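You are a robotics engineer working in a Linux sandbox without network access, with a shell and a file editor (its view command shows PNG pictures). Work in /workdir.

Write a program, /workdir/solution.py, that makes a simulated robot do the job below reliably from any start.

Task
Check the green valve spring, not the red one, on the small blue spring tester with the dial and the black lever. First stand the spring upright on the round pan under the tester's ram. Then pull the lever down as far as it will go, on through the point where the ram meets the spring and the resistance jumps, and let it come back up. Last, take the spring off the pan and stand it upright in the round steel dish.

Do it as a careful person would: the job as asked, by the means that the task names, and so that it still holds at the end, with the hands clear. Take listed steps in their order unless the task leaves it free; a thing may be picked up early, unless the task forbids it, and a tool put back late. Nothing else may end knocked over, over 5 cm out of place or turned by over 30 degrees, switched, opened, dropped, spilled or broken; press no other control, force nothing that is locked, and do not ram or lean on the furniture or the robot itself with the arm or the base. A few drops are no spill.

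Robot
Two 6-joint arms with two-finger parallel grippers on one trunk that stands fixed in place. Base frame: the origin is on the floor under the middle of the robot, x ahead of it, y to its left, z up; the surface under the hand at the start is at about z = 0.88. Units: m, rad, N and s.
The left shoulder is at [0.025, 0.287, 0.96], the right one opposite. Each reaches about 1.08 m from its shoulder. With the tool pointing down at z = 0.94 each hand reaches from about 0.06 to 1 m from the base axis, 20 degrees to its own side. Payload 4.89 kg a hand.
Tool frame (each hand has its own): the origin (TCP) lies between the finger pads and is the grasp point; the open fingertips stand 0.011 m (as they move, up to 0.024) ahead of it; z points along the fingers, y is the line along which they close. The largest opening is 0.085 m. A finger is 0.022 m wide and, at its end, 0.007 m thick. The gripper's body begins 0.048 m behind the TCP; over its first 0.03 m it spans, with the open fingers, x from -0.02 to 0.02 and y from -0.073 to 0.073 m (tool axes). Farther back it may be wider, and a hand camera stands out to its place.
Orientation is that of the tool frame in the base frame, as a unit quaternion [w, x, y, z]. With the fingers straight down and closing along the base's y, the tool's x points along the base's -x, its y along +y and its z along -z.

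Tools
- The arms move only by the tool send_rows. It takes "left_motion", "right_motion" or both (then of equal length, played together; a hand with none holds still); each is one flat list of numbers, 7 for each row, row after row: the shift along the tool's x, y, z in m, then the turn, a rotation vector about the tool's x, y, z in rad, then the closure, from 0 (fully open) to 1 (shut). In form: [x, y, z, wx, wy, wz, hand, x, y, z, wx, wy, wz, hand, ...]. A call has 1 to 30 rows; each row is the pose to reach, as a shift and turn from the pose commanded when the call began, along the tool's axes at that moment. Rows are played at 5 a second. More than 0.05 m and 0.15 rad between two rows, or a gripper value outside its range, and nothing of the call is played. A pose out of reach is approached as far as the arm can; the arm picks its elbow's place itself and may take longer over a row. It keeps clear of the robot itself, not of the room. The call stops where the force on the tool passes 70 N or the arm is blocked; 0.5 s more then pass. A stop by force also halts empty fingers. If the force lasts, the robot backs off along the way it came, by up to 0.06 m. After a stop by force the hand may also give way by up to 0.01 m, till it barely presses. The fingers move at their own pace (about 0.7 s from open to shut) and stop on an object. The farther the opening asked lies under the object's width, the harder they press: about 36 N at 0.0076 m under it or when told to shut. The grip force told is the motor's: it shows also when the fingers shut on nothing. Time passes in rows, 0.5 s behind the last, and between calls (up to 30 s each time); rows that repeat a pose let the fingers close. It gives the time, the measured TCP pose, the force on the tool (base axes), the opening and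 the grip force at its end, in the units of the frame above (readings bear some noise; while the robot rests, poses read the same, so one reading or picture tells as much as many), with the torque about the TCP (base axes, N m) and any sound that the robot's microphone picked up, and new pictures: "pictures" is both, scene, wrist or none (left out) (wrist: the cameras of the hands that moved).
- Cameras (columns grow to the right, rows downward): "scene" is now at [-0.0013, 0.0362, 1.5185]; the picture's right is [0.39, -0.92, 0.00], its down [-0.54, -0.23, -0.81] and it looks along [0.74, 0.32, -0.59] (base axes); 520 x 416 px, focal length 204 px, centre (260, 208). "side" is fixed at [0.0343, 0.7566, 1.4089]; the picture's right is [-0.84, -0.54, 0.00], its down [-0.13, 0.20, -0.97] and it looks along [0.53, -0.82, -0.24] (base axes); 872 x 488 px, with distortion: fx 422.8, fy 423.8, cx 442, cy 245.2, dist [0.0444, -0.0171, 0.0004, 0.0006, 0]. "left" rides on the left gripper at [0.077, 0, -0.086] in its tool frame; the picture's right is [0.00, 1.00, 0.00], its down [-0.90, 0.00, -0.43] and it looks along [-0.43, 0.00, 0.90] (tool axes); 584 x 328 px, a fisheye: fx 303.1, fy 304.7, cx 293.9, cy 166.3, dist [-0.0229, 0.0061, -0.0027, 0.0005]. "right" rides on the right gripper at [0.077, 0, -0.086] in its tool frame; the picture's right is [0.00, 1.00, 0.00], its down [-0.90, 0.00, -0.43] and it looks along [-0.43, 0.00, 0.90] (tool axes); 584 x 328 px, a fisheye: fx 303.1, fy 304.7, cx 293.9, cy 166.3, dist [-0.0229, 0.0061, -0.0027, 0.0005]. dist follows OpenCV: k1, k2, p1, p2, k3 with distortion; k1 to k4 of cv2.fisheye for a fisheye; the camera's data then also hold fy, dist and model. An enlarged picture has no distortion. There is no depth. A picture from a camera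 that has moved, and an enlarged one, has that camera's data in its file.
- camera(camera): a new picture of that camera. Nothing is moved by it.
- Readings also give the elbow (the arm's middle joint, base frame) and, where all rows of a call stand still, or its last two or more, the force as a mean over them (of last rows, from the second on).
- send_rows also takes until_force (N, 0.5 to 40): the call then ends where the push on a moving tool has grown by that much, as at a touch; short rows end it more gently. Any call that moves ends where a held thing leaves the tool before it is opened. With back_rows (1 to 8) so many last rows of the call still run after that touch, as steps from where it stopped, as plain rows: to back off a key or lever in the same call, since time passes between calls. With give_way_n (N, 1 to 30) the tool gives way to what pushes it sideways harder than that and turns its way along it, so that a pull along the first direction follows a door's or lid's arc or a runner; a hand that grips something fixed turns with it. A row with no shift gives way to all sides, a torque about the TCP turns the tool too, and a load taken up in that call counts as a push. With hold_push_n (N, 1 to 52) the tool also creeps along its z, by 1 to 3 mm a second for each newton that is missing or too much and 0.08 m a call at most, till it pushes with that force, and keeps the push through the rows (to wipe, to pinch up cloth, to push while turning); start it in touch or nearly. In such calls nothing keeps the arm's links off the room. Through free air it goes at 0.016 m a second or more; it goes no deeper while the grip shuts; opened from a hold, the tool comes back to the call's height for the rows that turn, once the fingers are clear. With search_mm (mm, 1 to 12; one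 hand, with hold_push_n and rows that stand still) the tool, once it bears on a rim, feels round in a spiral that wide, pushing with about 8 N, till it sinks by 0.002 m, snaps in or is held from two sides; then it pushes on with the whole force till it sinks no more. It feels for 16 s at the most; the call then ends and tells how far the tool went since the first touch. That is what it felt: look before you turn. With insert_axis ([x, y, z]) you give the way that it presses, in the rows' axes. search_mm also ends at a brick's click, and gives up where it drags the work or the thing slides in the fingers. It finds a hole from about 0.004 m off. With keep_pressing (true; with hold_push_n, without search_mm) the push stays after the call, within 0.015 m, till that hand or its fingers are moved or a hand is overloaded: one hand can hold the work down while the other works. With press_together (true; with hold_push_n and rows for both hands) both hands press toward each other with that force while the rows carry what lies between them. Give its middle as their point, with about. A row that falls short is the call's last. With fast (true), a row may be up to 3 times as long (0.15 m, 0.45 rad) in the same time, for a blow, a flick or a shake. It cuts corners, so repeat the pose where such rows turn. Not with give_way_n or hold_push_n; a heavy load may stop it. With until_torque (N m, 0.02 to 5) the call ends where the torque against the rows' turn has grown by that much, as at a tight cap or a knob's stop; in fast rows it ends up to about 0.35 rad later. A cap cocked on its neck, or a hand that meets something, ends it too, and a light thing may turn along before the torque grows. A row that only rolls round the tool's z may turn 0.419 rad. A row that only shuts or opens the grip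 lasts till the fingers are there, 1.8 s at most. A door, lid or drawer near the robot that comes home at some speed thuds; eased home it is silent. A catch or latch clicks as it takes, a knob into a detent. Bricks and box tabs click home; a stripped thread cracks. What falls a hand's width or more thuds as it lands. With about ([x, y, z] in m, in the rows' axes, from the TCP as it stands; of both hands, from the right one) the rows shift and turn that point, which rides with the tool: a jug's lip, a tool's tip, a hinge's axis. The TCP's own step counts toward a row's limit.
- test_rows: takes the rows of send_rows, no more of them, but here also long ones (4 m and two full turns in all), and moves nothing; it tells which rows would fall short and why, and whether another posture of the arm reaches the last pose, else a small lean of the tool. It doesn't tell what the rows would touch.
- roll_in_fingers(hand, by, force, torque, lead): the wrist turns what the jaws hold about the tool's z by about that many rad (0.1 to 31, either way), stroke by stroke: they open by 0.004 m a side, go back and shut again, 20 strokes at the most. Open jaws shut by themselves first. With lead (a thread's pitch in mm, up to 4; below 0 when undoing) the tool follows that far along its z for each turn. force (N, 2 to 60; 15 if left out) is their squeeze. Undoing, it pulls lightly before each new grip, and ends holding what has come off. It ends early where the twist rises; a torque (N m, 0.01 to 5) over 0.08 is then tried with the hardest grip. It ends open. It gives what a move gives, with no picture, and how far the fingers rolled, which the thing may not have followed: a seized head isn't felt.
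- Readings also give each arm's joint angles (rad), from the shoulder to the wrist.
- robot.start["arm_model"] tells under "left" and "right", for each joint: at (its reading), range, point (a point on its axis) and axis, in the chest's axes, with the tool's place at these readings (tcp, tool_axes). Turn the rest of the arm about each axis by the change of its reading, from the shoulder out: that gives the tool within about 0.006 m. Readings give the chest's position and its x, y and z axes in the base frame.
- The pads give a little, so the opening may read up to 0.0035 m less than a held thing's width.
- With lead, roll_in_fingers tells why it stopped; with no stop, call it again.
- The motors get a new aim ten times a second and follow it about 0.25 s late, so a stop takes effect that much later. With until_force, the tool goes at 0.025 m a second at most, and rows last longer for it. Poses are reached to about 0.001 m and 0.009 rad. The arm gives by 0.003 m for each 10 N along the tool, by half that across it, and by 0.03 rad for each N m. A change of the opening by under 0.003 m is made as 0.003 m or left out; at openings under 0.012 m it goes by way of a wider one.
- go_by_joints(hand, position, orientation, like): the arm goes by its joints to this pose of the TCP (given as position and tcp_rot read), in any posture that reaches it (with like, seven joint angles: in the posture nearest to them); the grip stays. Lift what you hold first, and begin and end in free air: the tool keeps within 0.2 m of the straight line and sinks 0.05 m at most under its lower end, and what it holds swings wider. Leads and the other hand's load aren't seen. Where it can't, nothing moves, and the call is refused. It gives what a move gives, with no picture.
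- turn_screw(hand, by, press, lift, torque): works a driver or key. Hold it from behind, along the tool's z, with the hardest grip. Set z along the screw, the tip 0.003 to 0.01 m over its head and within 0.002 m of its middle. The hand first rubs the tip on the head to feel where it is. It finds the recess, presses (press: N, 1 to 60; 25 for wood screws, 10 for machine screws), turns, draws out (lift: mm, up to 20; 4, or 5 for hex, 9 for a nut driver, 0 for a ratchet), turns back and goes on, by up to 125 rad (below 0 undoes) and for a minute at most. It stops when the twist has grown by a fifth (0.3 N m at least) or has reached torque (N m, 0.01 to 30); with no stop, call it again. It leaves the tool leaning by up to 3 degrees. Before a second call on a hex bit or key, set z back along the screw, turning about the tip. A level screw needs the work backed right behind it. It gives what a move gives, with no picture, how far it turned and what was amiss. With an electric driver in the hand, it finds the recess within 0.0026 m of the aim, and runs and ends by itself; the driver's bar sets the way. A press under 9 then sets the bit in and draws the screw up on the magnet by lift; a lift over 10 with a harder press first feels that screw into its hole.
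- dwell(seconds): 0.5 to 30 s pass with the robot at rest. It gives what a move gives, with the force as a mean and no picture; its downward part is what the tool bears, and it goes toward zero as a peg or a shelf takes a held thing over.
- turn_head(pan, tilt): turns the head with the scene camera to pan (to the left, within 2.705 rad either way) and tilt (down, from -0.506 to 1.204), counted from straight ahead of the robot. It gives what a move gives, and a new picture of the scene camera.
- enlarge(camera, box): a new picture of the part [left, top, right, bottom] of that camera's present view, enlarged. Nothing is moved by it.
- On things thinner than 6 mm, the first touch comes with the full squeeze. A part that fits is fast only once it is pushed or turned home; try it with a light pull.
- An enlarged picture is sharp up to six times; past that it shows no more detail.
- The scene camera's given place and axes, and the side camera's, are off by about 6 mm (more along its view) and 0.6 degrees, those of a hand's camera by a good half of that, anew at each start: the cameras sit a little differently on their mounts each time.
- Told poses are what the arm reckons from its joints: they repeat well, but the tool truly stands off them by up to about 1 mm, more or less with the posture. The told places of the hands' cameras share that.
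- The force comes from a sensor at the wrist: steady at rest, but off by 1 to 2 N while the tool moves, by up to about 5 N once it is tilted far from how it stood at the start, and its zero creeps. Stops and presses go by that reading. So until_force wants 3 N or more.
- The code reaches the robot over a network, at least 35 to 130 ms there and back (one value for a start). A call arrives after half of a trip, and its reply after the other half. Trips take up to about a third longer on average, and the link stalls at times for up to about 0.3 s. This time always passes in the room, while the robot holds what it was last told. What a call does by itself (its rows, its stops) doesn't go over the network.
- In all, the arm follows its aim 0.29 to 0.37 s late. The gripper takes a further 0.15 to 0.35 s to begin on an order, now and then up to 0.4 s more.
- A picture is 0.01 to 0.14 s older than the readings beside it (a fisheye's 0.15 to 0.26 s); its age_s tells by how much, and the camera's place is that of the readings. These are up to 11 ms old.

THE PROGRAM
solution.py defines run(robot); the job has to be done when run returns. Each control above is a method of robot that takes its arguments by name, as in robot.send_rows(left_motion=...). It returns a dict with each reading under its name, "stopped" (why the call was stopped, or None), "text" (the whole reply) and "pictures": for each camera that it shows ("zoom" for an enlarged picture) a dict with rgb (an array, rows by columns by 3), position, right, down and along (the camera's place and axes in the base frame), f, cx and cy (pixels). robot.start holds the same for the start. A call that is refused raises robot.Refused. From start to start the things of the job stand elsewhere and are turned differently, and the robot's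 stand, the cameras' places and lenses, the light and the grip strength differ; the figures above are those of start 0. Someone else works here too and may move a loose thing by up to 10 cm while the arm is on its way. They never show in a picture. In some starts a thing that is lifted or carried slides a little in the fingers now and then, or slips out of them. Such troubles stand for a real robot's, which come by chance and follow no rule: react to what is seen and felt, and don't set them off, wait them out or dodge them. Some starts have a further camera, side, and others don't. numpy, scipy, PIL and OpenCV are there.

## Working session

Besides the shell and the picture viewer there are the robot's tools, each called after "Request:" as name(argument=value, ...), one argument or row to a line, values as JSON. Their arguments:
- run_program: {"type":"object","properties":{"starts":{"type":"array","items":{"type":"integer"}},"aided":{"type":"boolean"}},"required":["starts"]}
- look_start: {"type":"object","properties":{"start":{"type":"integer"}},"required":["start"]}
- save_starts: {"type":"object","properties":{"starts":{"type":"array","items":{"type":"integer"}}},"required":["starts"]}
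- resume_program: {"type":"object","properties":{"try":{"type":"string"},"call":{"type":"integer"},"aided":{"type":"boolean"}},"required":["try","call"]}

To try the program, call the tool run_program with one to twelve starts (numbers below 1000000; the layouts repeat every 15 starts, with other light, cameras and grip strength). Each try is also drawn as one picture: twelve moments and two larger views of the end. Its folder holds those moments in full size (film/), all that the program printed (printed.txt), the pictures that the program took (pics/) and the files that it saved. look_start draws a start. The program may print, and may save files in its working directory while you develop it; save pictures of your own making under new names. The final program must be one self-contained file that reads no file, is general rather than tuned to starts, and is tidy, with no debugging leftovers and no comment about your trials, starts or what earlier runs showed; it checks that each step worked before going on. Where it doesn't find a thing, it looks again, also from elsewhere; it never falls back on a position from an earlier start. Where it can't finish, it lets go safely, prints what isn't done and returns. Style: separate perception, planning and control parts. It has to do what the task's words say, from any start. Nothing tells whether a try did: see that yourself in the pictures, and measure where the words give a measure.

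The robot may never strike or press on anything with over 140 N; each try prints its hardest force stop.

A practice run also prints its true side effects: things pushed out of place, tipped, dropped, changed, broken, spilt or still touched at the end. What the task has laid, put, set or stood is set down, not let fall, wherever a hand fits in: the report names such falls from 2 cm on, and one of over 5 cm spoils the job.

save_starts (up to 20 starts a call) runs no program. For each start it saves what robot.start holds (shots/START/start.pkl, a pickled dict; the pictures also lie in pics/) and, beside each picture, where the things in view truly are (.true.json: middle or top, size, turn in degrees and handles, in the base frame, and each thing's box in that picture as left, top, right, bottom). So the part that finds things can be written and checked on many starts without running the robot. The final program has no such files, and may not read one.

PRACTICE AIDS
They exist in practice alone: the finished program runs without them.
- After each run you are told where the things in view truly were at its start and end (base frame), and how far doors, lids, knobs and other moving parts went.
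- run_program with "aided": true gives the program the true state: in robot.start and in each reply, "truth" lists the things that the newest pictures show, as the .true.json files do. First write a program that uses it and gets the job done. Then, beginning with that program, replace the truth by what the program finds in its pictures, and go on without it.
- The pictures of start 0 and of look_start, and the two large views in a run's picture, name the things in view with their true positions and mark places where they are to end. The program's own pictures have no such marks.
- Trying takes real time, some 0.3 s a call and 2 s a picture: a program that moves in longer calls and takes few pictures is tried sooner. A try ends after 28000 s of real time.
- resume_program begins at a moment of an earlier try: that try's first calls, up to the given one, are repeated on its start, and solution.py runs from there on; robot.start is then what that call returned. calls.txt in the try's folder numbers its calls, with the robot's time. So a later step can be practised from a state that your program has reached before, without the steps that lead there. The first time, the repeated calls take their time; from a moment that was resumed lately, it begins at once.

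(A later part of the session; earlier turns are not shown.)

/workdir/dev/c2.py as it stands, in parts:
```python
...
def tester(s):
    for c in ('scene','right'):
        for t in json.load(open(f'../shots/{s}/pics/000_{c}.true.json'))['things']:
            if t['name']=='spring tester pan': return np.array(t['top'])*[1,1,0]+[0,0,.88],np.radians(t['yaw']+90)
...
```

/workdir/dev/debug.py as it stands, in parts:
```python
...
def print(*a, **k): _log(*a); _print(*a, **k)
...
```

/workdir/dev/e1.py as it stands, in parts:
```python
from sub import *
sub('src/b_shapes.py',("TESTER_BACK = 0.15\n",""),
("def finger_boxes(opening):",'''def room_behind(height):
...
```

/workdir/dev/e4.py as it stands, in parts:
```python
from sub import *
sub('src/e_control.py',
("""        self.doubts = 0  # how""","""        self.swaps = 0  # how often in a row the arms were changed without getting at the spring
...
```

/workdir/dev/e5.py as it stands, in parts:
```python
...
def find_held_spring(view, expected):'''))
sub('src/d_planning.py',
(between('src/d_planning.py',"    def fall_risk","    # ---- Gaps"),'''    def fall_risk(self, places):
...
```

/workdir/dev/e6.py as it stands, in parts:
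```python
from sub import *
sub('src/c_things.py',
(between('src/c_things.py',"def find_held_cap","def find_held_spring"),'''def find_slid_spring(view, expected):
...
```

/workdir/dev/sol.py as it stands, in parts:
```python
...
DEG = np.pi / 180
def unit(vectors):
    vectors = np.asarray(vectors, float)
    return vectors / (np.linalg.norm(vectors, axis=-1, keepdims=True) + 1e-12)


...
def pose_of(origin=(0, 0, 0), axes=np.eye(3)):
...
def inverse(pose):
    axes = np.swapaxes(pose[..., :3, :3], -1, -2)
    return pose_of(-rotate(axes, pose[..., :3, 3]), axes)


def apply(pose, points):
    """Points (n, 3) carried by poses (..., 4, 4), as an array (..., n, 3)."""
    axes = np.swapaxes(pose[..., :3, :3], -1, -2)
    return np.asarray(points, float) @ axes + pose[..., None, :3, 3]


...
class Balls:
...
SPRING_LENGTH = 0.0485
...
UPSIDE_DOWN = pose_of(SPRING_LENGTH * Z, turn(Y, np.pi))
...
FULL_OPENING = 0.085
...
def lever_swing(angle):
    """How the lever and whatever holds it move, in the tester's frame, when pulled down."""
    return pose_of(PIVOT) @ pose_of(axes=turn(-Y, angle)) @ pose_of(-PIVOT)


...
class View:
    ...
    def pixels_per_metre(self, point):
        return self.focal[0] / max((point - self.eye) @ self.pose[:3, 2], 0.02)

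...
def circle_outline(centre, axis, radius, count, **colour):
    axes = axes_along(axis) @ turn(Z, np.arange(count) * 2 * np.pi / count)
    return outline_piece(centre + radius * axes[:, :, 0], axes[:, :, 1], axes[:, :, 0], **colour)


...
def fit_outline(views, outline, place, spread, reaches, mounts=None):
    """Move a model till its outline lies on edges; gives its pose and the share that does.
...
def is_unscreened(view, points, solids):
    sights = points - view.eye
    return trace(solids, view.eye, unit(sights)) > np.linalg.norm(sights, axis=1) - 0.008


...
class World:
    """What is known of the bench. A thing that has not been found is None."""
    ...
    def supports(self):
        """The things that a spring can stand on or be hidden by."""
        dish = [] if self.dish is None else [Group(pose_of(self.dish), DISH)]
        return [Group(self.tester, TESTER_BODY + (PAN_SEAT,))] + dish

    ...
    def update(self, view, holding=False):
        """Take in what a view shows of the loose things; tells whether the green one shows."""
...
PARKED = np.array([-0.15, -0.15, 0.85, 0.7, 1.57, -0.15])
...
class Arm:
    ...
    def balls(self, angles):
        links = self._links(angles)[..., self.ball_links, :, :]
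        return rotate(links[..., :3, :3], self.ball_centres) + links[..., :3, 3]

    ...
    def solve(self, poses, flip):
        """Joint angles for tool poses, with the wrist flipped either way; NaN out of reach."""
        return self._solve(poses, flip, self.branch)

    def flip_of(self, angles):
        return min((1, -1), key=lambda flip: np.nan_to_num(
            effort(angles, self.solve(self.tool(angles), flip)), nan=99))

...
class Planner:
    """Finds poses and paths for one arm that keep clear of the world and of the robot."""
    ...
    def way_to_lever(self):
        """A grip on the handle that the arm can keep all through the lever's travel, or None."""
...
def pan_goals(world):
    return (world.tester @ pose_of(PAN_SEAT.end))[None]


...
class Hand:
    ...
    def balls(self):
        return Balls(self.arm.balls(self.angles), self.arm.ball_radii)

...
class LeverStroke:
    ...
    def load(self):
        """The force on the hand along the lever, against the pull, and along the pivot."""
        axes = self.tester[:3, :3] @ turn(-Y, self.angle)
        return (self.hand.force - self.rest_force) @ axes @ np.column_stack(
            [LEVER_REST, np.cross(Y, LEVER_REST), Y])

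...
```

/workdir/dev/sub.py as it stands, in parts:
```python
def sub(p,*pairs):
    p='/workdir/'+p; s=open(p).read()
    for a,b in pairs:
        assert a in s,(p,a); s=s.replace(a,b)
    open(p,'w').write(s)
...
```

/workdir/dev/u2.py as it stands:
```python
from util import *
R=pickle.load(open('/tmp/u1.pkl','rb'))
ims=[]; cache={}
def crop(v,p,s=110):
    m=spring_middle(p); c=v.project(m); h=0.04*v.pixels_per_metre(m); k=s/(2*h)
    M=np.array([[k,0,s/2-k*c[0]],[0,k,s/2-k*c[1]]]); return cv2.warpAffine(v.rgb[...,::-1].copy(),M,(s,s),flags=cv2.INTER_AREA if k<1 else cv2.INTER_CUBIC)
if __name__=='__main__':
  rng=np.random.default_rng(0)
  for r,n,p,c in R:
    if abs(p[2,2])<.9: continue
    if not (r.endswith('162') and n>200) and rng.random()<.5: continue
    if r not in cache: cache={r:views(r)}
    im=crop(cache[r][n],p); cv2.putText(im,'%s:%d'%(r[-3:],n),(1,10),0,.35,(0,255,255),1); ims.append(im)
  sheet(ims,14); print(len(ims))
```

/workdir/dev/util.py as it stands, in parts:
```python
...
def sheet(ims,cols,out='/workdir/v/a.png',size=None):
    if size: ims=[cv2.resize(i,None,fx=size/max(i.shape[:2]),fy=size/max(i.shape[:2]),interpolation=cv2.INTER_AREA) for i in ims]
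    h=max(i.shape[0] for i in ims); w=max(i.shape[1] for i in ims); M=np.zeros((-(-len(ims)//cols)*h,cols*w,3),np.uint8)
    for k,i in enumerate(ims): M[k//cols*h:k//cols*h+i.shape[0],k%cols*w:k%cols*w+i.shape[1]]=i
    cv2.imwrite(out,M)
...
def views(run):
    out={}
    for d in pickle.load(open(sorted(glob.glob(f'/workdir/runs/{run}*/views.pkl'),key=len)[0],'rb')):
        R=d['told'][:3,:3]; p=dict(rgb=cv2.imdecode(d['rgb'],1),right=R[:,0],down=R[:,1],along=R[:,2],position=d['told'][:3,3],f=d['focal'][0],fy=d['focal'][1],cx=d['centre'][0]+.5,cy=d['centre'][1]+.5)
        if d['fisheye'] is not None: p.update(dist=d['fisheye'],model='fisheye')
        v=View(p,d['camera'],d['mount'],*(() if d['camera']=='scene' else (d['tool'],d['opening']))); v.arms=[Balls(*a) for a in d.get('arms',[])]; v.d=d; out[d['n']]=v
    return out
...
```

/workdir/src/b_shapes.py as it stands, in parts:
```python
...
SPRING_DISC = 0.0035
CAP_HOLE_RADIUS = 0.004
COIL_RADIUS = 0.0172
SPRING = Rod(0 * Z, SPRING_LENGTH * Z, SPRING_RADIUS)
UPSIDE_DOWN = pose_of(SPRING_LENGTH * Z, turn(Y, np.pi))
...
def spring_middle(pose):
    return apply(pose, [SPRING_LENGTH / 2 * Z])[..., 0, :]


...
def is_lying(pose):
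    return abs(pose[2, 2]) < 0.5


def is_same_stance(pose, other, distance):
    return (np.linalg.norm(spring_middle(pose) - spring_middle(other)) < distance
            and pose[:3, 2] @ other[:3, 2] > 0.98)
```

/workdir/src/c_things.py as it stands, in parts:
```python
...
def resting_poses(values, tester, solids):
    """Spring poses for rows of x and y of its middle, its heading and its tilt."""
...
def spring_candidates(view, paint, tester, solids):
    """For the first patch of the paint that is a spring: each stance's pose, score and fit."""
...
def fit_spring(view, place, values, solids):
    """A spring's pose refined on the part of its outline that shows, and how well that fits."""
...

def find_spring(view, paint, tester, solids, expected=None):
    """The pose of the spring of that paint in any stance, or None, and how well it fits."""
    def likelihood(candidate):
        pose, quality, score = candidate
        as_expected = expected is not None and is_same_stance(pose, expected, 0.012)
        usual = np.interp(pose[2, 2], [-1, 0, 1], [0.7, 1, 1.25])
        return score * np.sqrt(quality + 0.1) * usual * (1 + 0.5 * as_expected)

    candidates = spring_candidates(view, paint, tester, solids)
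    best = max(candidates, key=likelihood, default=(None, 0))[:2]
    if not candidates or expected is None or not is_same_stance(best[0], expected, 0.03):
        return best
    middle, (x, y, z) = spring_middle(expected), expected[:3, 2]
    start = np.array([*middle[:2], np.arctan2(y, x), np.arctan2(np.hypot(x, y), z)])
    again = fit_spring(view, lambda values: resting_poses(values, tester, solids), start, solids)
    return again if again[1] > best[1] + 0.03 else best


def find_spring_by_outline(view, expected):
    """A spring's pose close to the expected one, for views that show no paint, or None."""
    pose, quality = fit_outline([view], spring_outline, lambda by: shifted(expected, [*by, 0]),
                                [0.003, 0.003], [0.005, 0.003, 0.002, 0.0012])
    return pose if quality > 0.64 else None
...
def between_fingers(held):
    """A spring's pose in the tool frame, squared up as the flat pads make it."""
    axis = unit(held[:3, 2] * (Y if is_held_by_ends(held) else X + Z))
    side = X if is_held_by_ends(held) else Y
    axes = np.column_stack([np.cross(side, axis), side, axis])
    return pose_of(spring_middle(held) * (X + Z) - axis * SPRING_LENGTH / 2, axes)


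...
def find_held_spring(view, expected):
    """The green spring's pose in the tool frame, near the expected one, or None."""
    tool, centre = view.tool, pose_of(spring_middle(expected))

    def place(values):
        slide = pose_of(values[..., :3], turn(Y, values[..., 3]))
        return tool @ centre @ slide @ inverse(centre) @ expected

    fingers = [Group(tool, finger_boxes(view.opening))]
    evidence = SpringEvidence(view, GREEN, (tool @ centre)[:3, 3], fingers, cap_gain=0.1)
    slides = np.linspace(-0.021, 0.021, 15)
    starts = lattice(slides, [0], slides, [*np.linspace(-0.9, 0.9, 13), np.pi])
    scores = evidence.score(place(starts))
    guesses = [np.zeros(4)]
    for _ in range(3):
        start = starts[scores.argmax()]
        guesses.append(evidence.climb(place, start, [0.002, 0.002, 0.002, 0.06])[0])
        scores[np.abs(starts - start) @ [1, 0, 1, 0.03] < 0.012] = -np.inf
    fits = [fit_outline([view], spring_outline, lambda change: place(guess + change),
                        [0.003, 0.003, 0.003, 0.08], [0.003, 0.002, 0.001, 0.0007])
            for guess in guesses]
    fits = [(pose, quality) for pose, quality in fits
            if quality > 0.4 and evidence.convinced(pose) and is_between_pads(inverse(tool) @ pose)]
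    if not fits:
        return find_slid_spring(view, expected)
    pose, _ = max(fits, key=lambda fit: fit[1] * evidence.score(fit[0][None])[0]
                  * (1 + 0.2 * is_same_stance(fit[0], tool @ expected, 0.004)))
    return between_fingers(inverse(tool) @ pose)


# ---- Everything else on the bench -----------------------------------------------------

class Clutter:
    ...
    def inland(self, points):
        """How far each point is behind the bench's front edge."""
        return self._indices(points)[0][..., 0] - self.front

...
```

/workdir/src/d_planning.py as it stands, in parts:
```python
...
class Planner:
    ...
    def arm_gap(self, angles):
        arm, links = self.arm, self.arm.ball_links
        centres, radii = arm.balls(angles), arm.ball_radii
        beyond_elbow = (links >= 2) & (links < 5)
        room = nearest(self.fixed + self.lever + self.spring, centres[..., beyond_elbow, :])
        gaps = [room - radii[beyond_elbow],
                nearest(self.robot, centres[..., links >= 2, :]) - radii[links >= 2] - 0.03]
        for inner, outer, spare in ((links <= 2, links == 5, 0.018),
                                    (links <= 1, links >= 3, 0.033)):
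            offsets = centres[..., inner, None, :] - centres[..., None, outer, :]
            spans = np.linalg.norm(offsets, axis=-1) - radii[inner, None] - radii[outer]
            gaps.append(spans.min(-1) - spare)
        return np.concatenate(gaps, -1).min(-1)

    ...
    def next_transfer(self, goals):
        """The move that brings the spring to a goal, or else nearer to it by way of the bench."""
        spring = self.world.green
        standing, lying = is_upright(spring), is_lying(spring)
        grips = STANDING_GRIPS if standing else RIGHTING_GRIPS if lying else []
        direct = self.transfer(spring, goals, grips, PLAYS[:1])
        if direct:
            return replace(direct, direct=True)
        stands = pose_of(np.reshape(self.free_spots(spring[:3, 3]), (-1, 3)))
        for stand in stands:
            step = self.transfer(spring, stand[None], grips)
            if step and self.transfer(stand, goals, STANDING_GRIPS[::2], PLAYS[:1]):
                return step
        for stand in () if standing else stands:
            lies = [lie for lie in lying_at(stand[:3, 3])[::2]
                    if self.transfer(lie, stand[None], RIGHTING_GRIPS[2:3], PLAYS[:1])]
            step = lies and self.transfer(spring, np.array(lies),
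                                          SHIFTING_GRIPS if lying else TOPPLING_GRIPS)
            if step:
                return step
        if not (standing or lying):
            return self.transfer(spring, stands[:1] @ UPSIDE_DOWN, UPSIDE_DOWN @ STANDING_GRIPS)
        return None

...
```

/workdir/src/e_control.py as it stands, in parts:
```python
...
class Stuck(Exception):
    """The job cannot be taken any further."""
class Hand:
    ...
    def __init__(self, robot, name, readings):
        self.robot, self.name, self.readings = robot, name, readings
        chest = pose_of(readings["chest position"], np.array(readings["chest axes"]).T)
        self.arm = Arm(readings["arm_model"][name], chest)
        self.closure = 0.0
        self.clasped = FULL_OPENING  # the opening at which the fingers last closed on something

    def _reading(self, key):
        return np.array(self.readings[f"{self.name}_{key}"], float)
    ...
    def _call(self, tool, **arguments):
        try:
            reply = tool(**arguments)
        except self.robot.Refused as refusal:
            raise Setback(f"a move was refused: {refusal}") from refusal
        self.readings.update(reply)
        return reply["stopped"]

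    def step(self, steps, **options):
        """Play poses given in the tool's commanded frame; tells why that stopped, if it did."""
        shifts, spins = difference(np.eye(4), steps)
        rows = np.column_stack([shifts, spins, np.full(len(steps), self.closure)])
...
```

View /workdir/v/a.png

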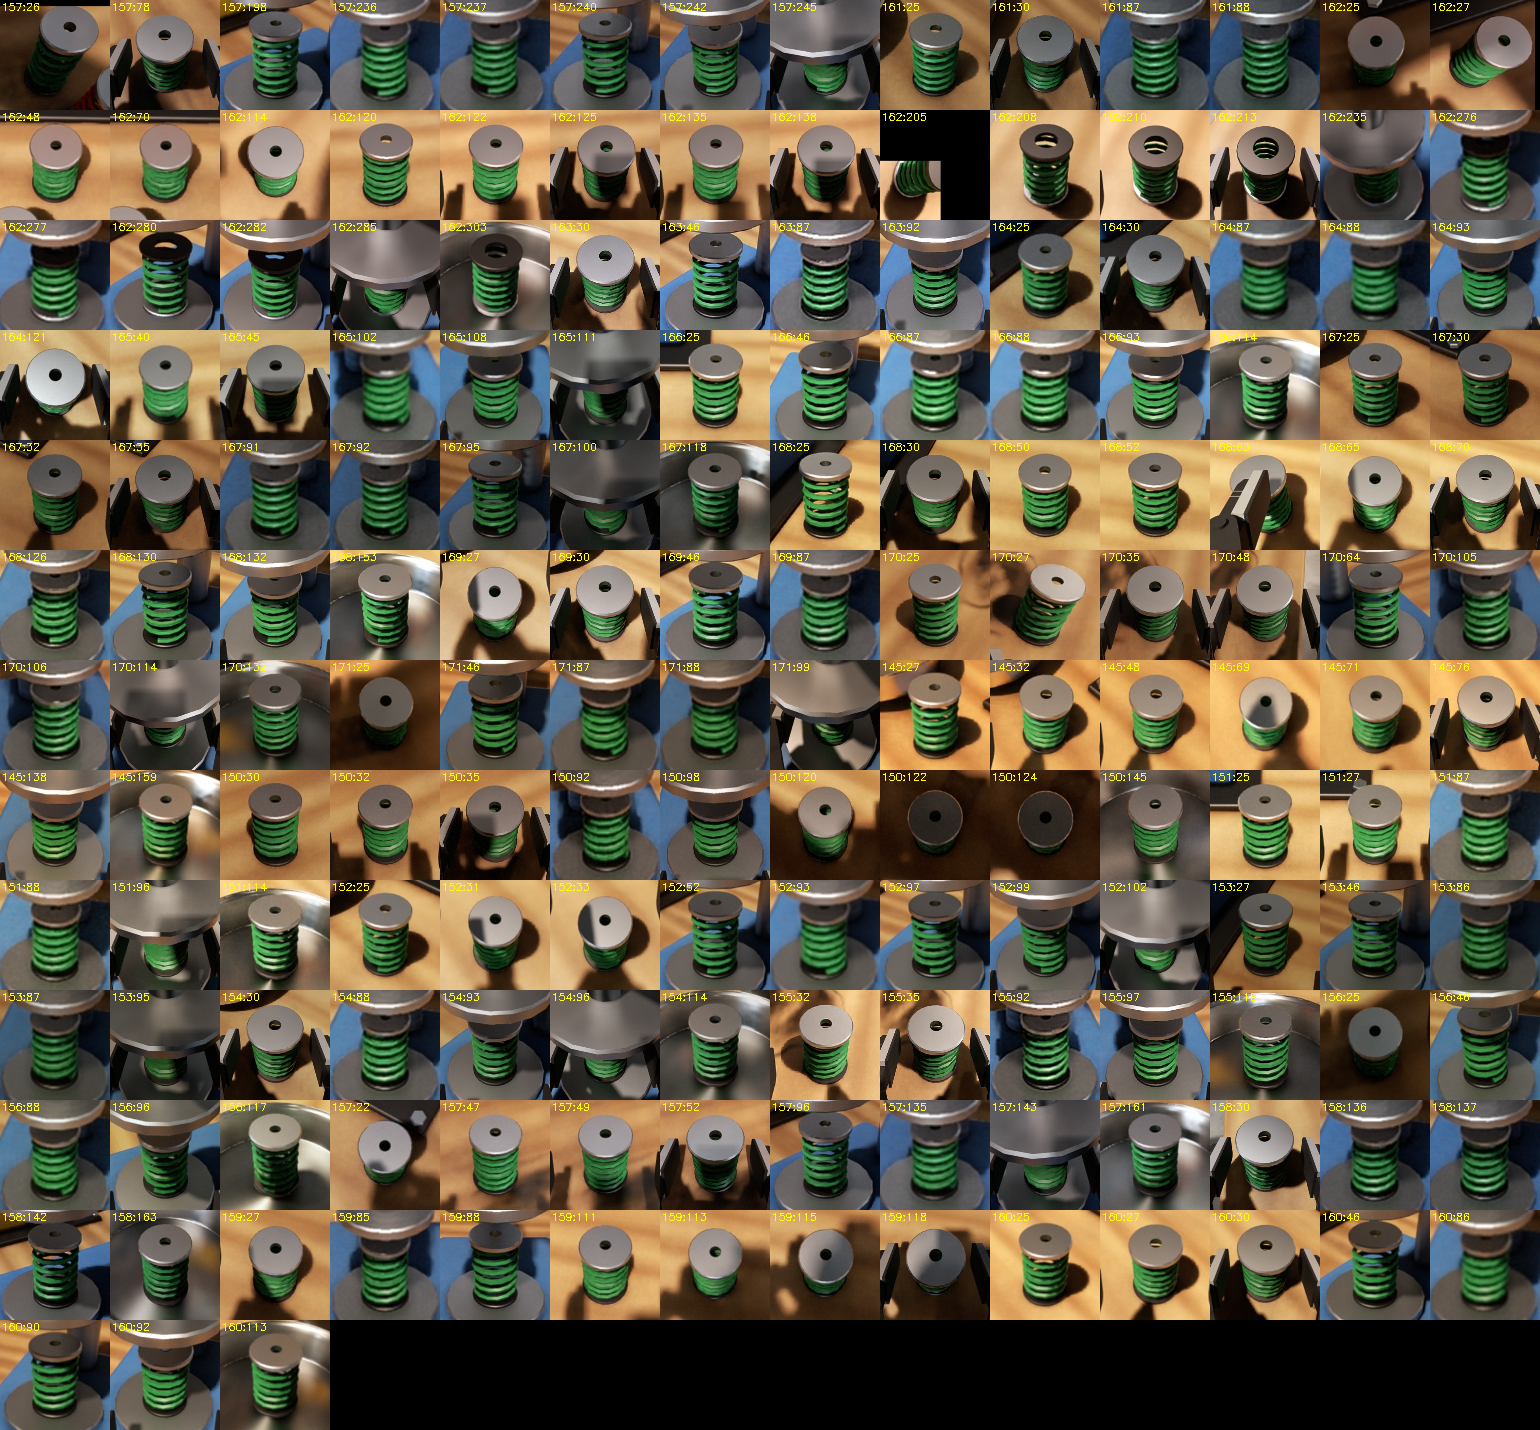

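```bash
cd /workdir/dev; cat > u3.py <<'E'
from util import *
R=pickle.load(open('/tmp/u1.pkl','rb'))
cache={}
def hole(view,spring,radius):
    rim=circle_outline(SPRING_LENGTH*Z,Z,radius,24)
    return fit_outline([view],lambda eye:rim,lambda by:spring@pose_of(by),[.001]*3,[.0012,.0008])[1]
rows=[]
for r,n,p,c in R:
    if abs(p[2,2])<.9: continue
    if r not in cache: cache={r:views(r)}
    v=cache[r][n]; p=p if p[2,2]>0 else p@UPSIDE_DOWN
    w=World(v.d['tester'],dish=v.d['dish']); top=apply(p,[SPRING_LENGTH*Z])
    e=unit(v.eye-top[0])[2]; vis=is_unscreened(v,top,w.supports())[0]
    rows.append((r[-3:],n,r.endswith('162') and n>200,round(e,2),bool(vis),round(v.pixels_per_metre(top[0])/1e3,1),np.array([hole(v,p,x) for x in (.004,.007,.008,.009)]).round(2)))
for x in rows:
    if x[2]: print(*x)
print()
for x in sorted([x for x in rows if not x[2]],key=lambda x:-x[6][2])[:25]: print(*x)
print(np.percentile([x[6][0] for x in rows if not x[2] and x[4] and x[3]>.5],[1,5,25,50]))
E
python u3.py
```

```text
162 205 True 0.84 True 2.8 [0. 0. 0. 0.]
162 208 True 0.65 True 2.2 [0.79 0.83 1.   0.5 ]
162 210 True 0.78 True 2.6 [0.85 0.92 1.   0.46]
162 213 True 0.83 True 4.2 [0.92 0.9  1.   0.49]
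162 235 True 0.83 False 1.6 [0.03 0.04 0.05 0.05]
162 276 True 0.57 False 0.9 [0.7  0.71 0.5  0.41]
162 277 True 0.57 False 0.9 [0.62 0.75 0.38 0.44]
162 280 True 0.48 True 2.2 [0.76 0.92 0.79 0.45]
162 282 True 0.61 False 2.8 [0.38 0.62 0.71 0.51]
162 285 True 0.82 False 3.9 [0. 0. 0. 0.]
162 303 True 0.67 True 2.1 [0.69 0.88 1.   0.38]

159 85 False 0.6 False 1.1 [0.77 0.46 0.77 0.48]
159 84 False 0.6 False 1.1 [0.72 0.46 0.7  0.51]
156 87 False 0.6 False 1.1 [0.64 0.62 0.69 0.57]
156 96 False 0.62 False 2.8 [0.34 0.57 0.65 0.49]
164 88 False 0.56 False 0.9 [0.73 0.56 0.63 0.43]
150 93 False 0.57 False 0.9 [0.12 0.67 0.62 0.52]
145 132 False 0.57 False 1.0 [0.23 0.57 0.61 0.63]
145 133 False 0.57 False 1.0 [0.29 0.56 0.61 0.56]
150 92 False 0.57 False 0.9 [0.18 0.54 0.61 0.46]
169 86 False 0.57 True 1.0 [1.   0.51 0.58 0.37]
169 87 False 0.57 True 1.0 [1.   0.25 0.58 0.32]
169 92 False 0.66 False 3.0 [0.3  0.57 0.58 0.38]
159 90 False 0.62 False 3.0 [0.3  0.53 0.57 0.51]
154 93 False 0.64 False 2.8 [0.33 0.54 0.56 0.48]
160 86 False 0.56 True 1.0 [0.98 0.55 0.53 0.33]
151 87 False 0.56 True 0.9 [1.   0.42 0.52 0.33]
156 88 False 0.59 False 1.1 [0.6  0.6  0.51 0.49]
155 91 False 0.57 True 0.9 [1.   0.2  0.5  0.33]
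158 136 False 0.56 False 1.0 [0.58 0.57 0.5  0.39]
151 88 False 0.56 True 0.9 [1.   0.43 0.49 0.34]
158 137 False 0.57 False 1.0 [0.66 0.54 0.46 0.33]
164 93 False 0.63 False 3.0 [0.3  0.58 0.45 0.38]
171 87 False 0.59 False 1.1 [0.63 0.63 0.43 0.55]
171 88 False 0.59 False 1.1 [0.6  0.55 0.43 0.36]
170 111 False 0.63 False 2.7 [0.29 0.5  0.42 0.39]
[0.6144 0.92   1.     1.    ]
```

```bash
cd /workdir; cat dev/sub.py; cp -r src dev/src_031; cat > /tmp/e.py <<'E'
import sys; sys.path.insert(0,'/workdir/dev')
from sub import *
sub('src/b_shapes.py',("CAP_HOLE_RADIUS = 0.004\n","CAP_HOLE_RADIUS = 0.004\nFOOT_HOLE_RADIUS = 0.008\n"))
sub('src/c_things.py',
('''def find_spring(view, paint, tester, solids, expected=None):
''','''def right_way_round(view, spring, solids):
    """The pose as it is or end for end, if the hole in the nearer end tells cap from foot."""
    def hole_fit(radius):
        edge = circle_outline(SPRING_LENGTH * Z, Z, radius, 24)
        return fit_outline([view], lambda eye: edge, lambda shift: facing @ pose_of(shift),
                           [0.001] * 3, [0.0012, 0.0008])[1]

    slant = unit(view.eye - spring_middle(spring)) @ spring[:3, 2]
    facing = spring if slant > 0 else spring @ UPSIDE_DOWN
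    end = apply(facing, [SPRING_LENGTH * Z])
    if (abs(slant) < 0.5 or view.pixels_per_metre(end[0]) < 1300
            or not is_unscreened(view, end, solids)):
        return spring
    narrow, wide = map(hole_fit, (CAP_HOLE_RADIUS, FOOT_HOLE_RADIUS))
    return facing @ UPSIDE_DOWN if wide > 0.7 else facing if narrow > wide + 0.4 else spring


def find_spring(view, paint, tester, solids, expected=None):
'''),
('''    candidates = spring_candidates(view, paint, tester, solids)
    best = max(candidates, key=likelihood, default=(None, 0))[:2]
    if not candidates or expected is None or not is_same_stance(best[0], expected, 0.03):
        return best
    middle, (x, y, z) = spring_middle(expected), expected[:3, 2]
    start = np.array([*middle[:2], np.arctan2(y, x), np.arctan2(np.hypot(x, y), z)])
    again = fit_spring(view, lambda values: resting_poses(values, tester, solids), start, solids)
    return again if again[1] > best[1] + 0.03 else best
''','''    candidates = spring_candidates(view, paint, tester, solids)
    if not candidates:
        return None, 0
    pose, quality, _ = max(candidates, key=likelihood)
    expected = pose if expected is None else expected
    if not is_lying(pose) and is_same_stance(pose @ UPSIDE_DOWN, expected, 0.012):
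        pose = pose @ UPSIDE_DOWN
    if expected is not pose and is_same_stance(pose, expected, 0.03):
        middle, (x, y, z) = spring_middle(expected), expected[:3, 2]
        start = np.array([*middle[:2], np.arctan2(y, x), np.arctan2(np.hypot(x, y), z)])
        again = fit_spring(view, lambda row: resting_poses(row, tester, solids), start, solids)
        pose, quality = again if again[1] > quality + 0.03 else (pose, quality)
    return right_way_round(view, pose, solids), quality
'''),
('''    return between_fingers(inverse(tool) @ pose)


# ---- Everything''','''    return between_fingers(inverse(tool) @ right_way_round(view, pose, fingers))


# ---- Everything'''))
sub('src/d_planning.py',
('''        gaps = [room - radii[beyond_elbow],
''','''        shoulder = centres[..., [np.argmax(links == 1)], :]  # its housing hangs to the bench top
        gaps = [room - radii[beyond_elbow], 0.007 - self.world.clutter.inland(shoulder),
'''))
E
python /tmp/e.py; ./build.sh; cd dev; cat > u4.py <<'E'
from util import *
from u2 import crop
R=pickle.load(open('/tmp/u1.pkl','rb'))
cache={}; ims=[]; stats=[]
def hole(view,spring,radius):
    rim=circle_outline(SPRING_LENGTH*Z,Z,radius,24)
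    return fit_outline([view],lambda eye:rim,lambda by:spring@pose_of(by),[.001]*3,[.0012,.0008])[1]
for r,n,p,c in R:
    if r not in cache: cache={r:views(r)}
    v=cache[r][n]; w=World(v.d['tester'],dish=v.d['dish'])
    a=right_way_round(v,p,w.supports()); b=right_way_round(v,p@UPSIDE_DOWN,w.supports())
    decided=a[:3,2]@b[:3,2]>0; flipped=a[:3,2]@p[:3,2]<0
    slant=unit(v.eye-spring_middle(p))@p[:3,2]; f=p if slant>0 else p@UPSIDE_DOWN
    h=[hole(v,f,x) for x in (.004,.008)]
    stats.append((is_lying(p),decided,flipped,*h))
    if flipped or (is_lying(p) and abs(slant)>.5):
        im=crop(v,p,150); cv2.putText(im,'%s:%d %s%s'%(r[-3:],n,'D'*int(decided),'F'*int(flipped)),(1,12),0,.45,(0,255,255),1)
        cv2.putText(im,'%.2f %.2f %s'%(*h,'cap' if unit(v.eye-spring_middle(a))@a[:3,2]>0 else 'foot'),(1,145),0,.45,(0,255,255),1); ims.append(im)
S=np.array(stats,float); m=(S[:,0]==0)&(S[:,1]==1)&(S[:,2]==0)
print(len(S),'standing',(S[:,0]==0).sum(),'decided cap',m.sum(),'wide pct',np.percentile(S[m,4],[50,90,99,100]))
sheet(ims,10)
E
python u4.py
```

```text
def sub(p,*pairs):
    p='/workdir/'+p; s=open(p).read()
    for a,b in pairs:
        assert a in s,(p,a); s=s.replace(a,b)
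    open(p,'w').write(s)
def between(p,a,b):
    s=open('/workdir/'+p).read(); i=s.index(a); return s[i:s.index(b,i)]
380 standing 299 decided cap 201 wide pct [0.     0.1958 0.2898 0.7917]
```

View /workdir/v/a.png

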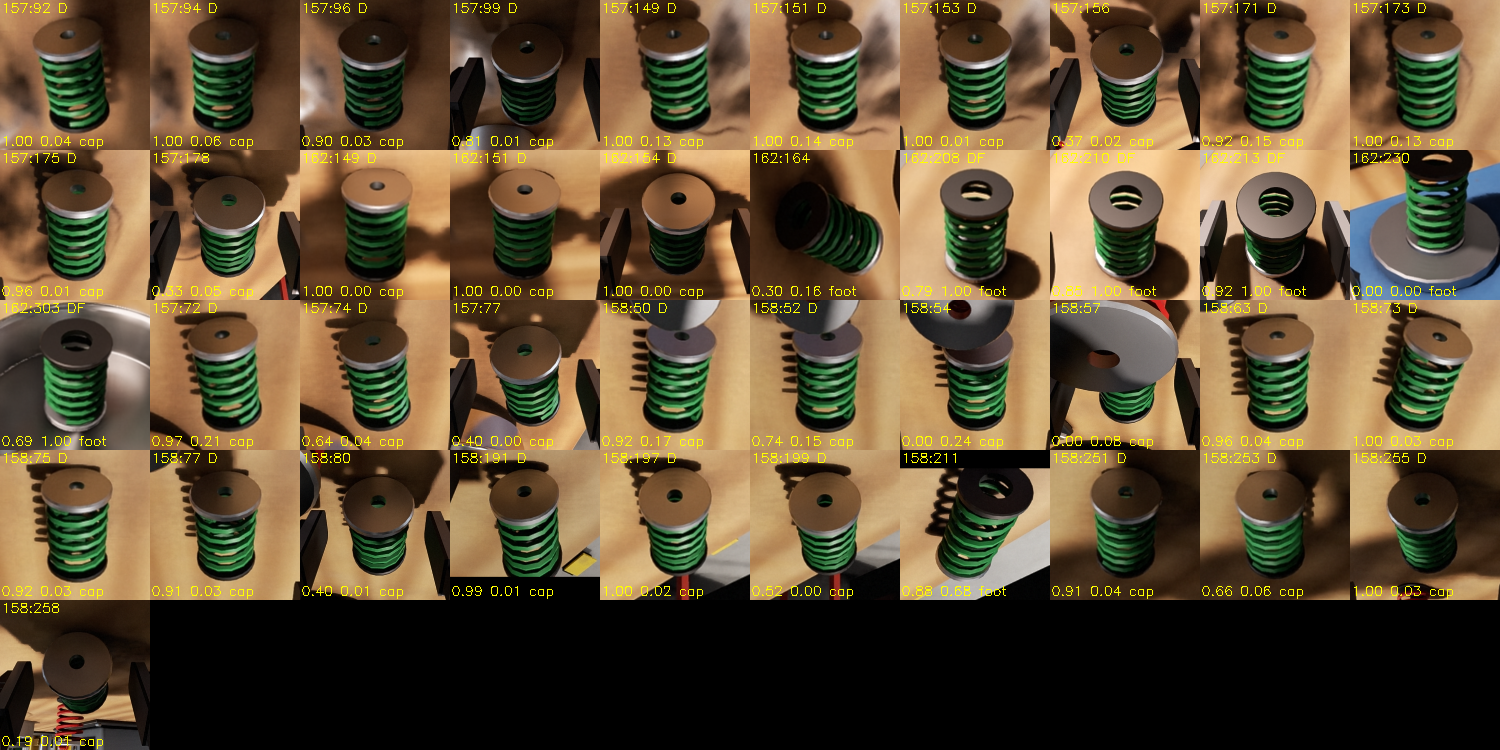

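```bash
cd /workdir; cat > /tmp/e.py <<'E'
import sys; sys.path.insert(0,'/workdir/dev')
from sub import *
sub('src/c_things.py',("if wide > 0.7 else","if wide > 0.62 else"))
sub('src/e_control.py',
('''        self.clasped = FULL_OPENING  # the opening at which the fingers last closed on something
''','''        self.clasped = FULL_OPENING  # the opening at which the fingers last closed on something
        self.blocks = 0  # how many calls in a row ended with the arm blocked
'''),
('''        self.readings.update(reply)
        return reply["stopped"]
''','''        self.readings.update(reply)
        self.blocks = self.blocks + 1 if "blocked" in (reply["stopped"] or "") else 0
        if self.blocks > 3:
            raise Stuck("the arm is blocked")
        return reply["stopped"]
'''))
E
python /tmp/e.py; ./build.sh; cd dev; cat p6.py | head -40; python p3.py "[(6,k) for k in range(30)]" all
```

```text
from util import *
from multiprocessing import Pool
W=pickle.load(open('/workdir/dev/worlds.pkl','rb'))
def one(s):
    w0,A=W[s]; w=replace(w0); out=[s]
    n=min(A,key=lambda n:np.linalg.norm(A[n].points[0]-w.tester[:3,3])); o=A[[m for m in A if m!=n][0]]; ob=Balls(o.balls(PARKED),o.ball_radii); q=np.array([.3,.1,1.8,.2,-1.8,0])
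    w.green=pan_goals(w)[0]; arm=A[n]
    for leg in range(2):
        t=Planner(w,arm,q,ob).next_transfer(dish_goals(w))
        if t is None: out.append(None); break
        held=inverse(t.pick.poses[-1])@w.green; g=w.green; w.green=None
        P=Planner(w,arm,t.pick.angles,ob,held); way=P.way_to_unload(dish_goals(w) if t.direct else t.goals); t0=time.process_time(); path,gaps=P.travel(way.angles,.035); out.append("%.1fs n%d gap %.0f"%(time.process_time()-t0,len(path),1e3*gaps.min()))
        tools=np.vstack([arm.tool(path),line(way.poses[0],way.poses[1],.005)]); foot=(tools@held)[:,:3,3]; d=np.linalg.norm((foot-w.dish)[:,:2],axis=1); h=foot[:,2]-w.dish[2]-DISH_FLOOR
        ds=np.r_[0,np.linalg.norm(np.diff(foot,axis=0),axis=1)]; bad=(d<DISH_RADIUS+.005)&(h>.06)
        out.append('\n   %s pitch %.0f head %.0f worth %.0f/%.0f lift %.0f hover d %.0f h %.0f | len %.0f over %.0f hmax %.0f inland %.0f'%('dish ' if t.direct else 'bench',np.arcsin(-t.pick.poses[-1][2,2])/DEG,np.arctan2(way.poses[-1][1,2],way.poses[-1][0,2])/DEG,t.pick.worth*1e3,way.worth*1e3,1e3*(way.poses[1]-way.poses[2])[2,3],1e3*d[len(path)-1],1e3*h[len(path)-1],1e3*ds.sum(),1e3*ds[bad].sum(),1e3*h[bad].max(initial=0),1e3*w.clutter.inland(foot).min()))
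        if t.direct: break
        w.green=way.poses[-1]@held; q=way.angles
    return out
for r in Pool(2).map(one,range(15),1): print(*r)
6 0 1 [-0.175  0.139  0.032] 58 True ['rE70', 'r56', 'ok'] 7
6 1 1 [-0.07  -0.167  0.018] 73 False ['r56', 'r56', 'np2', 'np2x', 'ok'] 16
6 2 1 [-0.12  -0.024  0.018] -60 False ['r56', 'np', 'np', 'np', 'np', 'np', 'np', 'rE70', 'np', 'np', 'rE70', 'r56', 'np2'] 57
6 3 1 [-0.125  0.026  0.018] 46 True ['r56', 'ok'] 4
6 4 1 [-0.25   0.159  0.032] 19 True ['rE58', 'r56', 'ok'] 5
6 5 1 [-0.029 -0.251  0.018] 131 False ['rE70', 'r56', 'np2x', 'ok'] 10
6 6 1 [-0.176 -0.026  0.018] 53 False ['r56', 'np2x', 'ok'] 6
6 7 1 [-0.139 -0.03   0.018] 33 False ['r56', 'np2x', 'ok'] 6
6 8 2 [-0.169 -0.212  0.024] 55 False ['r56', 'r56', 'np2x', 'ok'] 8
6 9 2 [-0.001 -0.125  0.024] 144 False ['r56', 'r56', 'np2', 'r56', 'ok'] 11
6 10 0 [-0.115  0.15   0.024] 0 True ['r56', 'ok'] 4
6 11 1 [-0.119 -0.065  0.018] -112 False ['rE70', 'r56', 'ok'] 3
6 12 1 [-0.013 -0.15   0.018] 61 False ['rE70', 'r56', 'ok'] 5
6 13 1 [0.013 0.034 0.103] 130 True ['NONE'] 8
6 14 2 [-0.116  0.045  0.024] 112 False ['r56', 'r56', 'np2', 'r56', 'ok'] 11
6 15 0 [-0.148 -0.191  0.024] 0 False ['r56', 'r56', 'np2x', 'ok'] 16
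6 16 1 [-0.204 -0.088  0.018] -1 False ['rE70', 'r56', 'ok'] 5
6 17 2 [-0.162  0.029  0.024] 76 False ['r56', 'r56', 'np2', 'r56', 'ok'] 10
6 18 0 [-0.145 -0.04   0.024] 0 True ['r56', 'ok'] 3
6 19 1 [-0.177 -0.088  0.018] -7 False ['rE70', 'np', 'np', 'rE70', 'r56', 'np2x', 'ok'] 18
6 20 0 [-0.014 -0.01   0.109] 0 False ['r56', 'ok'] 3
6 21 0 [-0.216  0.119  0.038] 0 True ['r56', 'ok'] 4
6 22 1 [-0.13   0.034  0.018] 103 False ['r56', 'np2x', 'ok'] 5
6 23 1 [-0.032 -0.023  0.103] 144 True ['r56', 'ok'] 4
6 24 1 [-0.142  0.     0.018] -154 True ['r56', 'ok'] 4
6 25 0 [-0.151  0.1    0.065] 0 True ['r56', 'ok'] 4
6 26 0 [-0.265  0.213  0.024] 0 True ['r56', 'ok'] 4
6 27 2 [-0.073 -0.127  0.024] -65 False ['r56', 'r56', 'np2', 'r56', 'ok'] 10
6 28 0 [-0.101 -0.134  0.024] 0 False ['r56', 'ok'] 1
6 29 1 [-0.119 -0.095  0.018] 99 False ['r56', 'np2x', 'ok'] 5
Counter({1: 10, 2: 9, 4: 5, 3: 3, 'np2': 1, 'NONE': 1, 6: 1}) [ 5. 16. 57.]
```

```bash
cd /workdir/dev; cp sol.py /tmp/sol_new.py; sed -i 's/0.007 - self.world.clutter.inland(shoulder)/1.007 - self.world.clutter.inland(shoulder)/' sol.py; python p3.py "[(6,k) for k in range(30)]" all; cp /tmp/sol_new.py sol.py; cd ..; for f in $(ls -d runs/0[12]*_start* runs/03*_start*); do s=${f##*start}; if [ $((s%15)) = 6 ] && [ -f $f/log.txt ]; then echo $f; grep "travel" $f/log.txt | cut -c1-100 | awk '{printf "%s |", $0; print ""}' | sed -n 5,14p; fi; done | head -120
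```

```text
6 0 1 [-0.175  0.139  0.032] 58 True ['rE70', 'r56', 'ok'] 6
6 1 1 [-0.07  -0.167  0.018] 73 False ['r56', 'np2', 'np2', 'np2', 'np2x', 'r56', 'np2x', 'ok'] 24
6 2 1 [-0.12  -0.024  0.018] -60 False ['r56', 'np', 'np', 'r56', 'r56', 'np2', 'ok'] 16
6 3 1 [-0.125  0.026  0.018] 46 True ['r56', 'ok'] 4
6 4 1 [-0.25   0.159  0.032] 19 True ['rE58', 'r56', 'ok'] 4
6 5 1 [-0.029 -0.251  0.018] 131 False ['rE70', 'r56', 'np2x', 'ok'] 8
6 6 1 [-0.176 -0.026  0.018] 53 False ['r56', 'np2x', 'ok'] 4
6 7 1 [-0.139 -0.03   0.018] 33 False ['r56', 'np2x', 'ok'] 4
6 8 2 [-0.169 -0.212  0.024] 55 False ['r56', 'np', 'np', 'r56', 'r56', 'np2', 'ok'] 18
6 9 2 [-0.001 -0.125  0.024] 144 False ['r56', 'r56', 'np2', 'r56', 'np2x', 'ok'] 13
6 10 0 [-0.115  0.15   0.024] 0 True ['r56', 'ok'] 3
6 11 1 [-0.119 -0.065  0.018] -112 False ['rE70', 'r56', 'ok'] 3
6 12 1 [-0.013 -0.15   0.018] 61 False ['rE70', 'r56', 'ok'] 3
6 13 1 [0.013 0.034 0.103] 130 True ['NONE'] 6
6 14 2 [-0.116  0.045  0.024] 112 False ['r56', 'r56', 'np2', 'r56', 'np2x', 'ok'] 12
6 15 0 [-0.148 -0.191  0.024] 0 False ['r56', 'np2x', 'ok'] 6
6 16 1 [-0.204 -0.088  0.018] -1 False ['rE70', 'r56', 'ok'] 4
6 17 2 [-0.162  0.029  0.024] 76 False ['r56', 'r56', 'np2', 'r56', 'np2x', 'ok'] 12
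6 18 0 [-0.145 -0.04   0.024] 0 True ['r56', 'ok'] 3
6 19 1 [-0.177 -0.088  0.018] -7 False ['rE70', 'np', 'np', 'rE70', 'r56', 'np2x', 'ok'] 16
6 20 0 [-0.014 -0.01   0.109] 0 False ['r56', 'ok'] 3
6 21 0 [-0.216  0.119  0.038] 0 True ['r56', 'ok'] 3
6 22 1 [-0.13   0.034  0.018] 103 False ['r56', 'ok'] 1
6 23 1 [-0.032 -0.023  0.103] 144 True ['r56', 'ok'] 3
6 24 1 [-0.142  0.     0.018] -154 True ['r56', 'ok'] 3
6 25 0 [-0.151  0.1    0.065] 0 True ['r56', 'ok'] 4
6 26 0 [-0.265  0.213  0.024] 0 True ['r56', 'ok'] 4
6 27 2 [-0.073 -0.127  0.024] -65 False ['r56', 'r56', 'np2', 'r56', 'np2x', 'ok'] 14
6 28 0 [-0.101 -0.134  0.024] 0 False ['r56', 'ok'] 2
6 29 1 [-0.119 -0.095  0.018] 99 False ['r56', 'ok'] 1
Counter({1: 12, 2: 8, 5: 4, 6: 3, 7: 1, 3: 1, 'NONE': 1}) [ 4. 16. 24.]
runs/018_start111
[ 18  21.0] travel 0.1s [-0.14 -0.6   2.16 -0.45 -1.98  0.19] (53, 0.046) |
[ 23  36.1] travel 0.1s [-0.52 -0.2   2.3  -0.06 -2.19  0.37] (51, 0.014) |
[ 35  54.9] travel 0.1s [-0.42 -0.25  2.28 -0.02 -1.74  0.09] (20, 0.017) |
[ 47  81.9] travel 0.3s [-0.65  0.47  0.35  0.3   1.5   0.12] (209, 0.013) |
[ 90 159.6] travel 0.1s [-0.65  0.47  0.35  0.3   1.5   0.12] (10, 0.007) |
[129 232.4] travel 0.1s [-0.65  0.47  0.35  0.3   1.5   0.12] (8, 0.01) |
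[169 306.5] travel 0.1s [-0.65  0.47  0.35  0.3   1.5   0.12] (6, 0.012) |
[206 380.5] travel 0.1s [-0.15 -0.15  0.85  0.7   1.57 -0.15] (82, 0.016) |
runs/019_start111
[ 18  20.7] travel 0.1s [-0.32 -0.45  1.9  -0.75 -1.8   0.16] (20, 0.058) |
[ 23  36.9] travel 0.1s [-0.52 -0.2   2.3  -0.06 -2.18  0.37] (59, 0.014) |
[ 35  54.5] travel 0.1s [-0.42 -0.25  2.28 -0.02 -1.74  0.09] (20, 0.017) |
[ 47  81.3] travel 1.0s [-1.47 -0.18  1.65  0.15  0.6  -0.41] (200, 0.029) |
[ 81 149.5] travel 1.2s [-0.2  -0.78  2.33 -0.03 -1.95 -0.  ] (250, 0.029) |
[ 89 175.0] travel 0.1s [-0.3  -0.17  2.23 -0.02 -1.93  0.19] (36, 0.047) |
[101 200.9] travel 0.6s [-1.46 -0.15  2.25  1.07  1.01  0.31] (160, 0.019) |
[116 232.9] travel 0.1s [-1.43 -0.24  2.25  1.16  1.04  0.42] (9, 0.021) |
[128 257.0] travel 0.2s [-0.71 -0.17  2.21  1.57  0.7   0.98] (67, 0.032) |
[141 287.2] travel 3.1s [-0.15 -0.15  0.85  0.7   1.57 -0.15] None |
runs/019_start126
[ 18  22.3] travel 0.1s [-0.13 -0.63  2.2  -0.45 -1.99  0.19] (54, 0.045) |
[ 23  40.2] travel 0.1s [-0.52 -0.2   2.3  -0.06 -2.18  0.37] (51, 0.014) |
[ 35  59.3] travel 0.1s [-0.42 -0.25  2.28 -0.01 -1.75  0.09] (20, 0.017) |
[ 47  87.4] travel 1.1s [-1.47 -0.18  1.65  0.15  0.59 -0.4 ] (201, 0.03) |
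[ 81 156.7] travel 0.7s [-0.19 -0.78  2.33 -0.02 -1.96 -0.  ] (213, 0.022) |
[ 87 176.1] travel 0.1s [-0.28 -0.18  2.27  0.09 -1.96  0.17] (34, 0.047) |
[ 99 203.5] travel 0.6s [-1.4  -0.15  2.3   1.08  0.94  0.31] (157, 0.018) |
[114 234.4] travel 0.1s [-1.39 -0.27  2.25  1.15  1.01  0.45] (12, 0.018) |
[126 259.6] travel 0.1s [-0.72 -0.17  2.21  1.57  0.7   0.98] (54, 0.022) |
[139 289.7] travel 3.2s [-0.15 -0.15  0.85  0.7   1.57 -0.15] None |
runs/023_start141
[ 18  22.8] travel 0.1s [-0.37 -0.49  1.92 -0.76 -1.74  0.12] (19, 0.049) |
[ 23  44.6] travel 0.1s [-0.52 -0.2   2.3  -0.06 -2.19  0.37] (59, 0.014) |
[ 35  63.9] travel 0.1s [-0.42 -0.25  2.28 -0.02 -1.74  0.09] (20, 0.015) |
[ 47  91.3] travel 1.1s [-1.47 -0.18  1.65  0.15  0.6  -0.41] (200, 0.029) |
[ 83 165.2] travel 1.4s [-0.2  -0.78  2.33 -0.03 -1.95 -0.  ] (250, 0.029) |
[ 91 188.6] travel 0.1s [-0.26 -0.21  2.3   0.14 -1.98  0.16] (33, 0.046) |
[103 214.9] travel 0.1s [-0.23 -0.43  2.43  0.06 -1.35 -0.08] (32, 0.025) |
[116 242.1] travel 0.2s [-0.15 -0.15  0.85  0.7   1.57 -0.15] (151, 0.028) |
runs/030_start156
[ 18  20.9] travel 0.1s [-0.33 -0.45  1.91 -0.74 -1.78  0.15] (20, 0.058) |
[ 23  38.1] travel 0.1s [-0.52 -0.2   2.3  -0.06 -2.19  0.37] (58, 0.014) |
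[ 35  57.0] travel 0.2s [-0.42 -0.25  2.28 -0.01 -1.73  0.08] (20, 0.018) |
[ 47  84.3] travel 0.9s [-1.47 -0.17  1.64  0.15  0.6  -0.41] (199, 0.029) |
[ 81 152.3] travel 1.0s [-0.21 -0.79  2.33 -0.03 -1.93  0.  ] (248, 0.031) |
[ 89 173.6] travel 2.0s [-1.4  -0.24  2.48  1.79  0.39  1.1 ] (210, 0.027) |
[104 213.4] travel 0.2s [-0.96 -0.11  2.39  1.38  0.53  0.6 ] (48, 0.02) |
[117 240.4] travel 0.5s [-0.15 -0.15  0.85  0.7   1.57 -0.15] (190, 0.033) |
runs/031_start171
[ 18  20.3] travel 0.1s [-0.24 -0.11  1.67 -0.91 -1.93  0.42] (29, 0.042) |
[ 23  39.8] travel 0.1s [-0.52 -0.19  2.3  -0.05 -2.18  0.37] (63, 0.014) |
[ 35  58.9] travel 0.2s [-0.42 -0.25  2.28 -0.   -1.74  0.09] (20, 0.019) |
[ 47  85.1] travel 0.8s [-1.46 -0.18  1.64  0.15  0.6  -0.4 ] (200, 0.029) |
[ 81 152.6] travel 0.9s [-0.21 -0.78  2.33 -0.03 -1.94  0.  ] (248, 0.03) |
[ 89 173.5] travel 2.1s [-1.39 -0.24  2.48  1.79  0.39  1.1 ] (209, 0.021) |
[104 212.1] travel 0.2s [-0.96 -0.1   2.38  1.37  0.53  0.59] (49, 0.02) |
[110 220.2] travel 0.2s [-0.04 -0.37  2.1  -0.79 -1.91  0.43] (184, 0.023) |
[114 228.4] travel 0.1s [-0.87 -0.37  2.22 -0.63 -1.65  0.1 ] (51, 0.036) |
[116 235.2] travel 2.5s [-1.49 -0.56  2.44  1.83  0.96 -1.66] None |
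```

```bash
cd /workdir/dev; cat > q2.py <<'E'
from util import *
import sol
W=pickle.load(open('/workdir/dev/worlds.pkl','rb'))
w,A=W[6]; w=replace(w); w.green=pan_goals(w)[0]; o=A['left']; arm=A['right']
q=np.array([-0.42,-0.25,2.28,0,-1.74,0.09])
inl=w.clutter.inland
for off in (0,-1):
    w.clutter.front+=-off
    P=Planner(w,arm,q,Balls(o.balls(PARKED),o.ball_radii)); way=P.way_to_lever()
    w.clutter.front-=-off
    g=inverse(w.tester)@way.poses[-1]; sw=w.tester@lever_swing(np.linspace(0,79*DEG,9))@g
    a=arm.solve(sw,arm.flip_of(way.angles)); i=np.argmax(arm.ball_links==1)
    print(way.angles,way.worth,a[:,0].round(2),a[:,1].round(2),inl(arm.balls(a)[:,i]).round(3))
for q1 in (-1.3,-1.4,-1.5,-1.6,-1.7,-1.775): print(q1,inl(arm.balls(np.array([q1,0,1,0,1,0]))[[i]]))
E
python q2.py; grep "move miss" ../runs/*/log.txt | grep -E "start(6|111|126|141|156):?/" | cut -c1-220 | head
```

```text
[-1.4724 -0.18    1.6438  0.1496  0.595  -0.4041] 0.009818642216040473 [-1.26 -1.3  -1.35 -1.39 -1.42 -1.44 -1.44 -1.42 -1.39] [-0.23 -0.29 -0.34 -0.38 -0.39 -0.37 -0.32 -0.23 -0.1 ] [-0.029 -0.023 -0.018 -0.014 -0.01  -0.008 -0.008 -0.01  -0.013]
[-1.4724 -0.18    1.6438  0.1496  0.595  -0.4041] 0.028577203106880215 [-1.26 -1.3  -1.35 -1.39 -1.42 -1.44 -1.44 -1.42 -1.39] [-0.23 -0.29 -0.34 -0.38 -0.39 -0.37 -0.32 -0.23 -0.1 ] [-0.029 -0.023 -0.018 -0.014 -0.01  -0.008 -0.008 -0.01  -0.013]
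-1.3 [-0.0239]
-1.4 [-0.0122]
-1.5 [-0.0013]
-1.6 [0.0087]
-1.7 [0.0177]
-1.775 [0.0238]
../runs/018_start111/log.txt:[ 87 159.6] move miss (array([0.0029, 0.0011, 0.0074]), array([0.002 , 0.0058, 0.0013])) [-0.6 -1.   0.3] [-0.654  0.538  0.211  0.237  1.504  0.11 ] 
../runs/018_start111/log.txt:[126 232.4] move miss (array([0.002 , 0.0005, 0.0075]), array([0.0039, 0.0071, 0.0045])) [-0.7 -1.9  0.7] [-0.654  0.522  0.237  0.243  1.503  0.115] 
```

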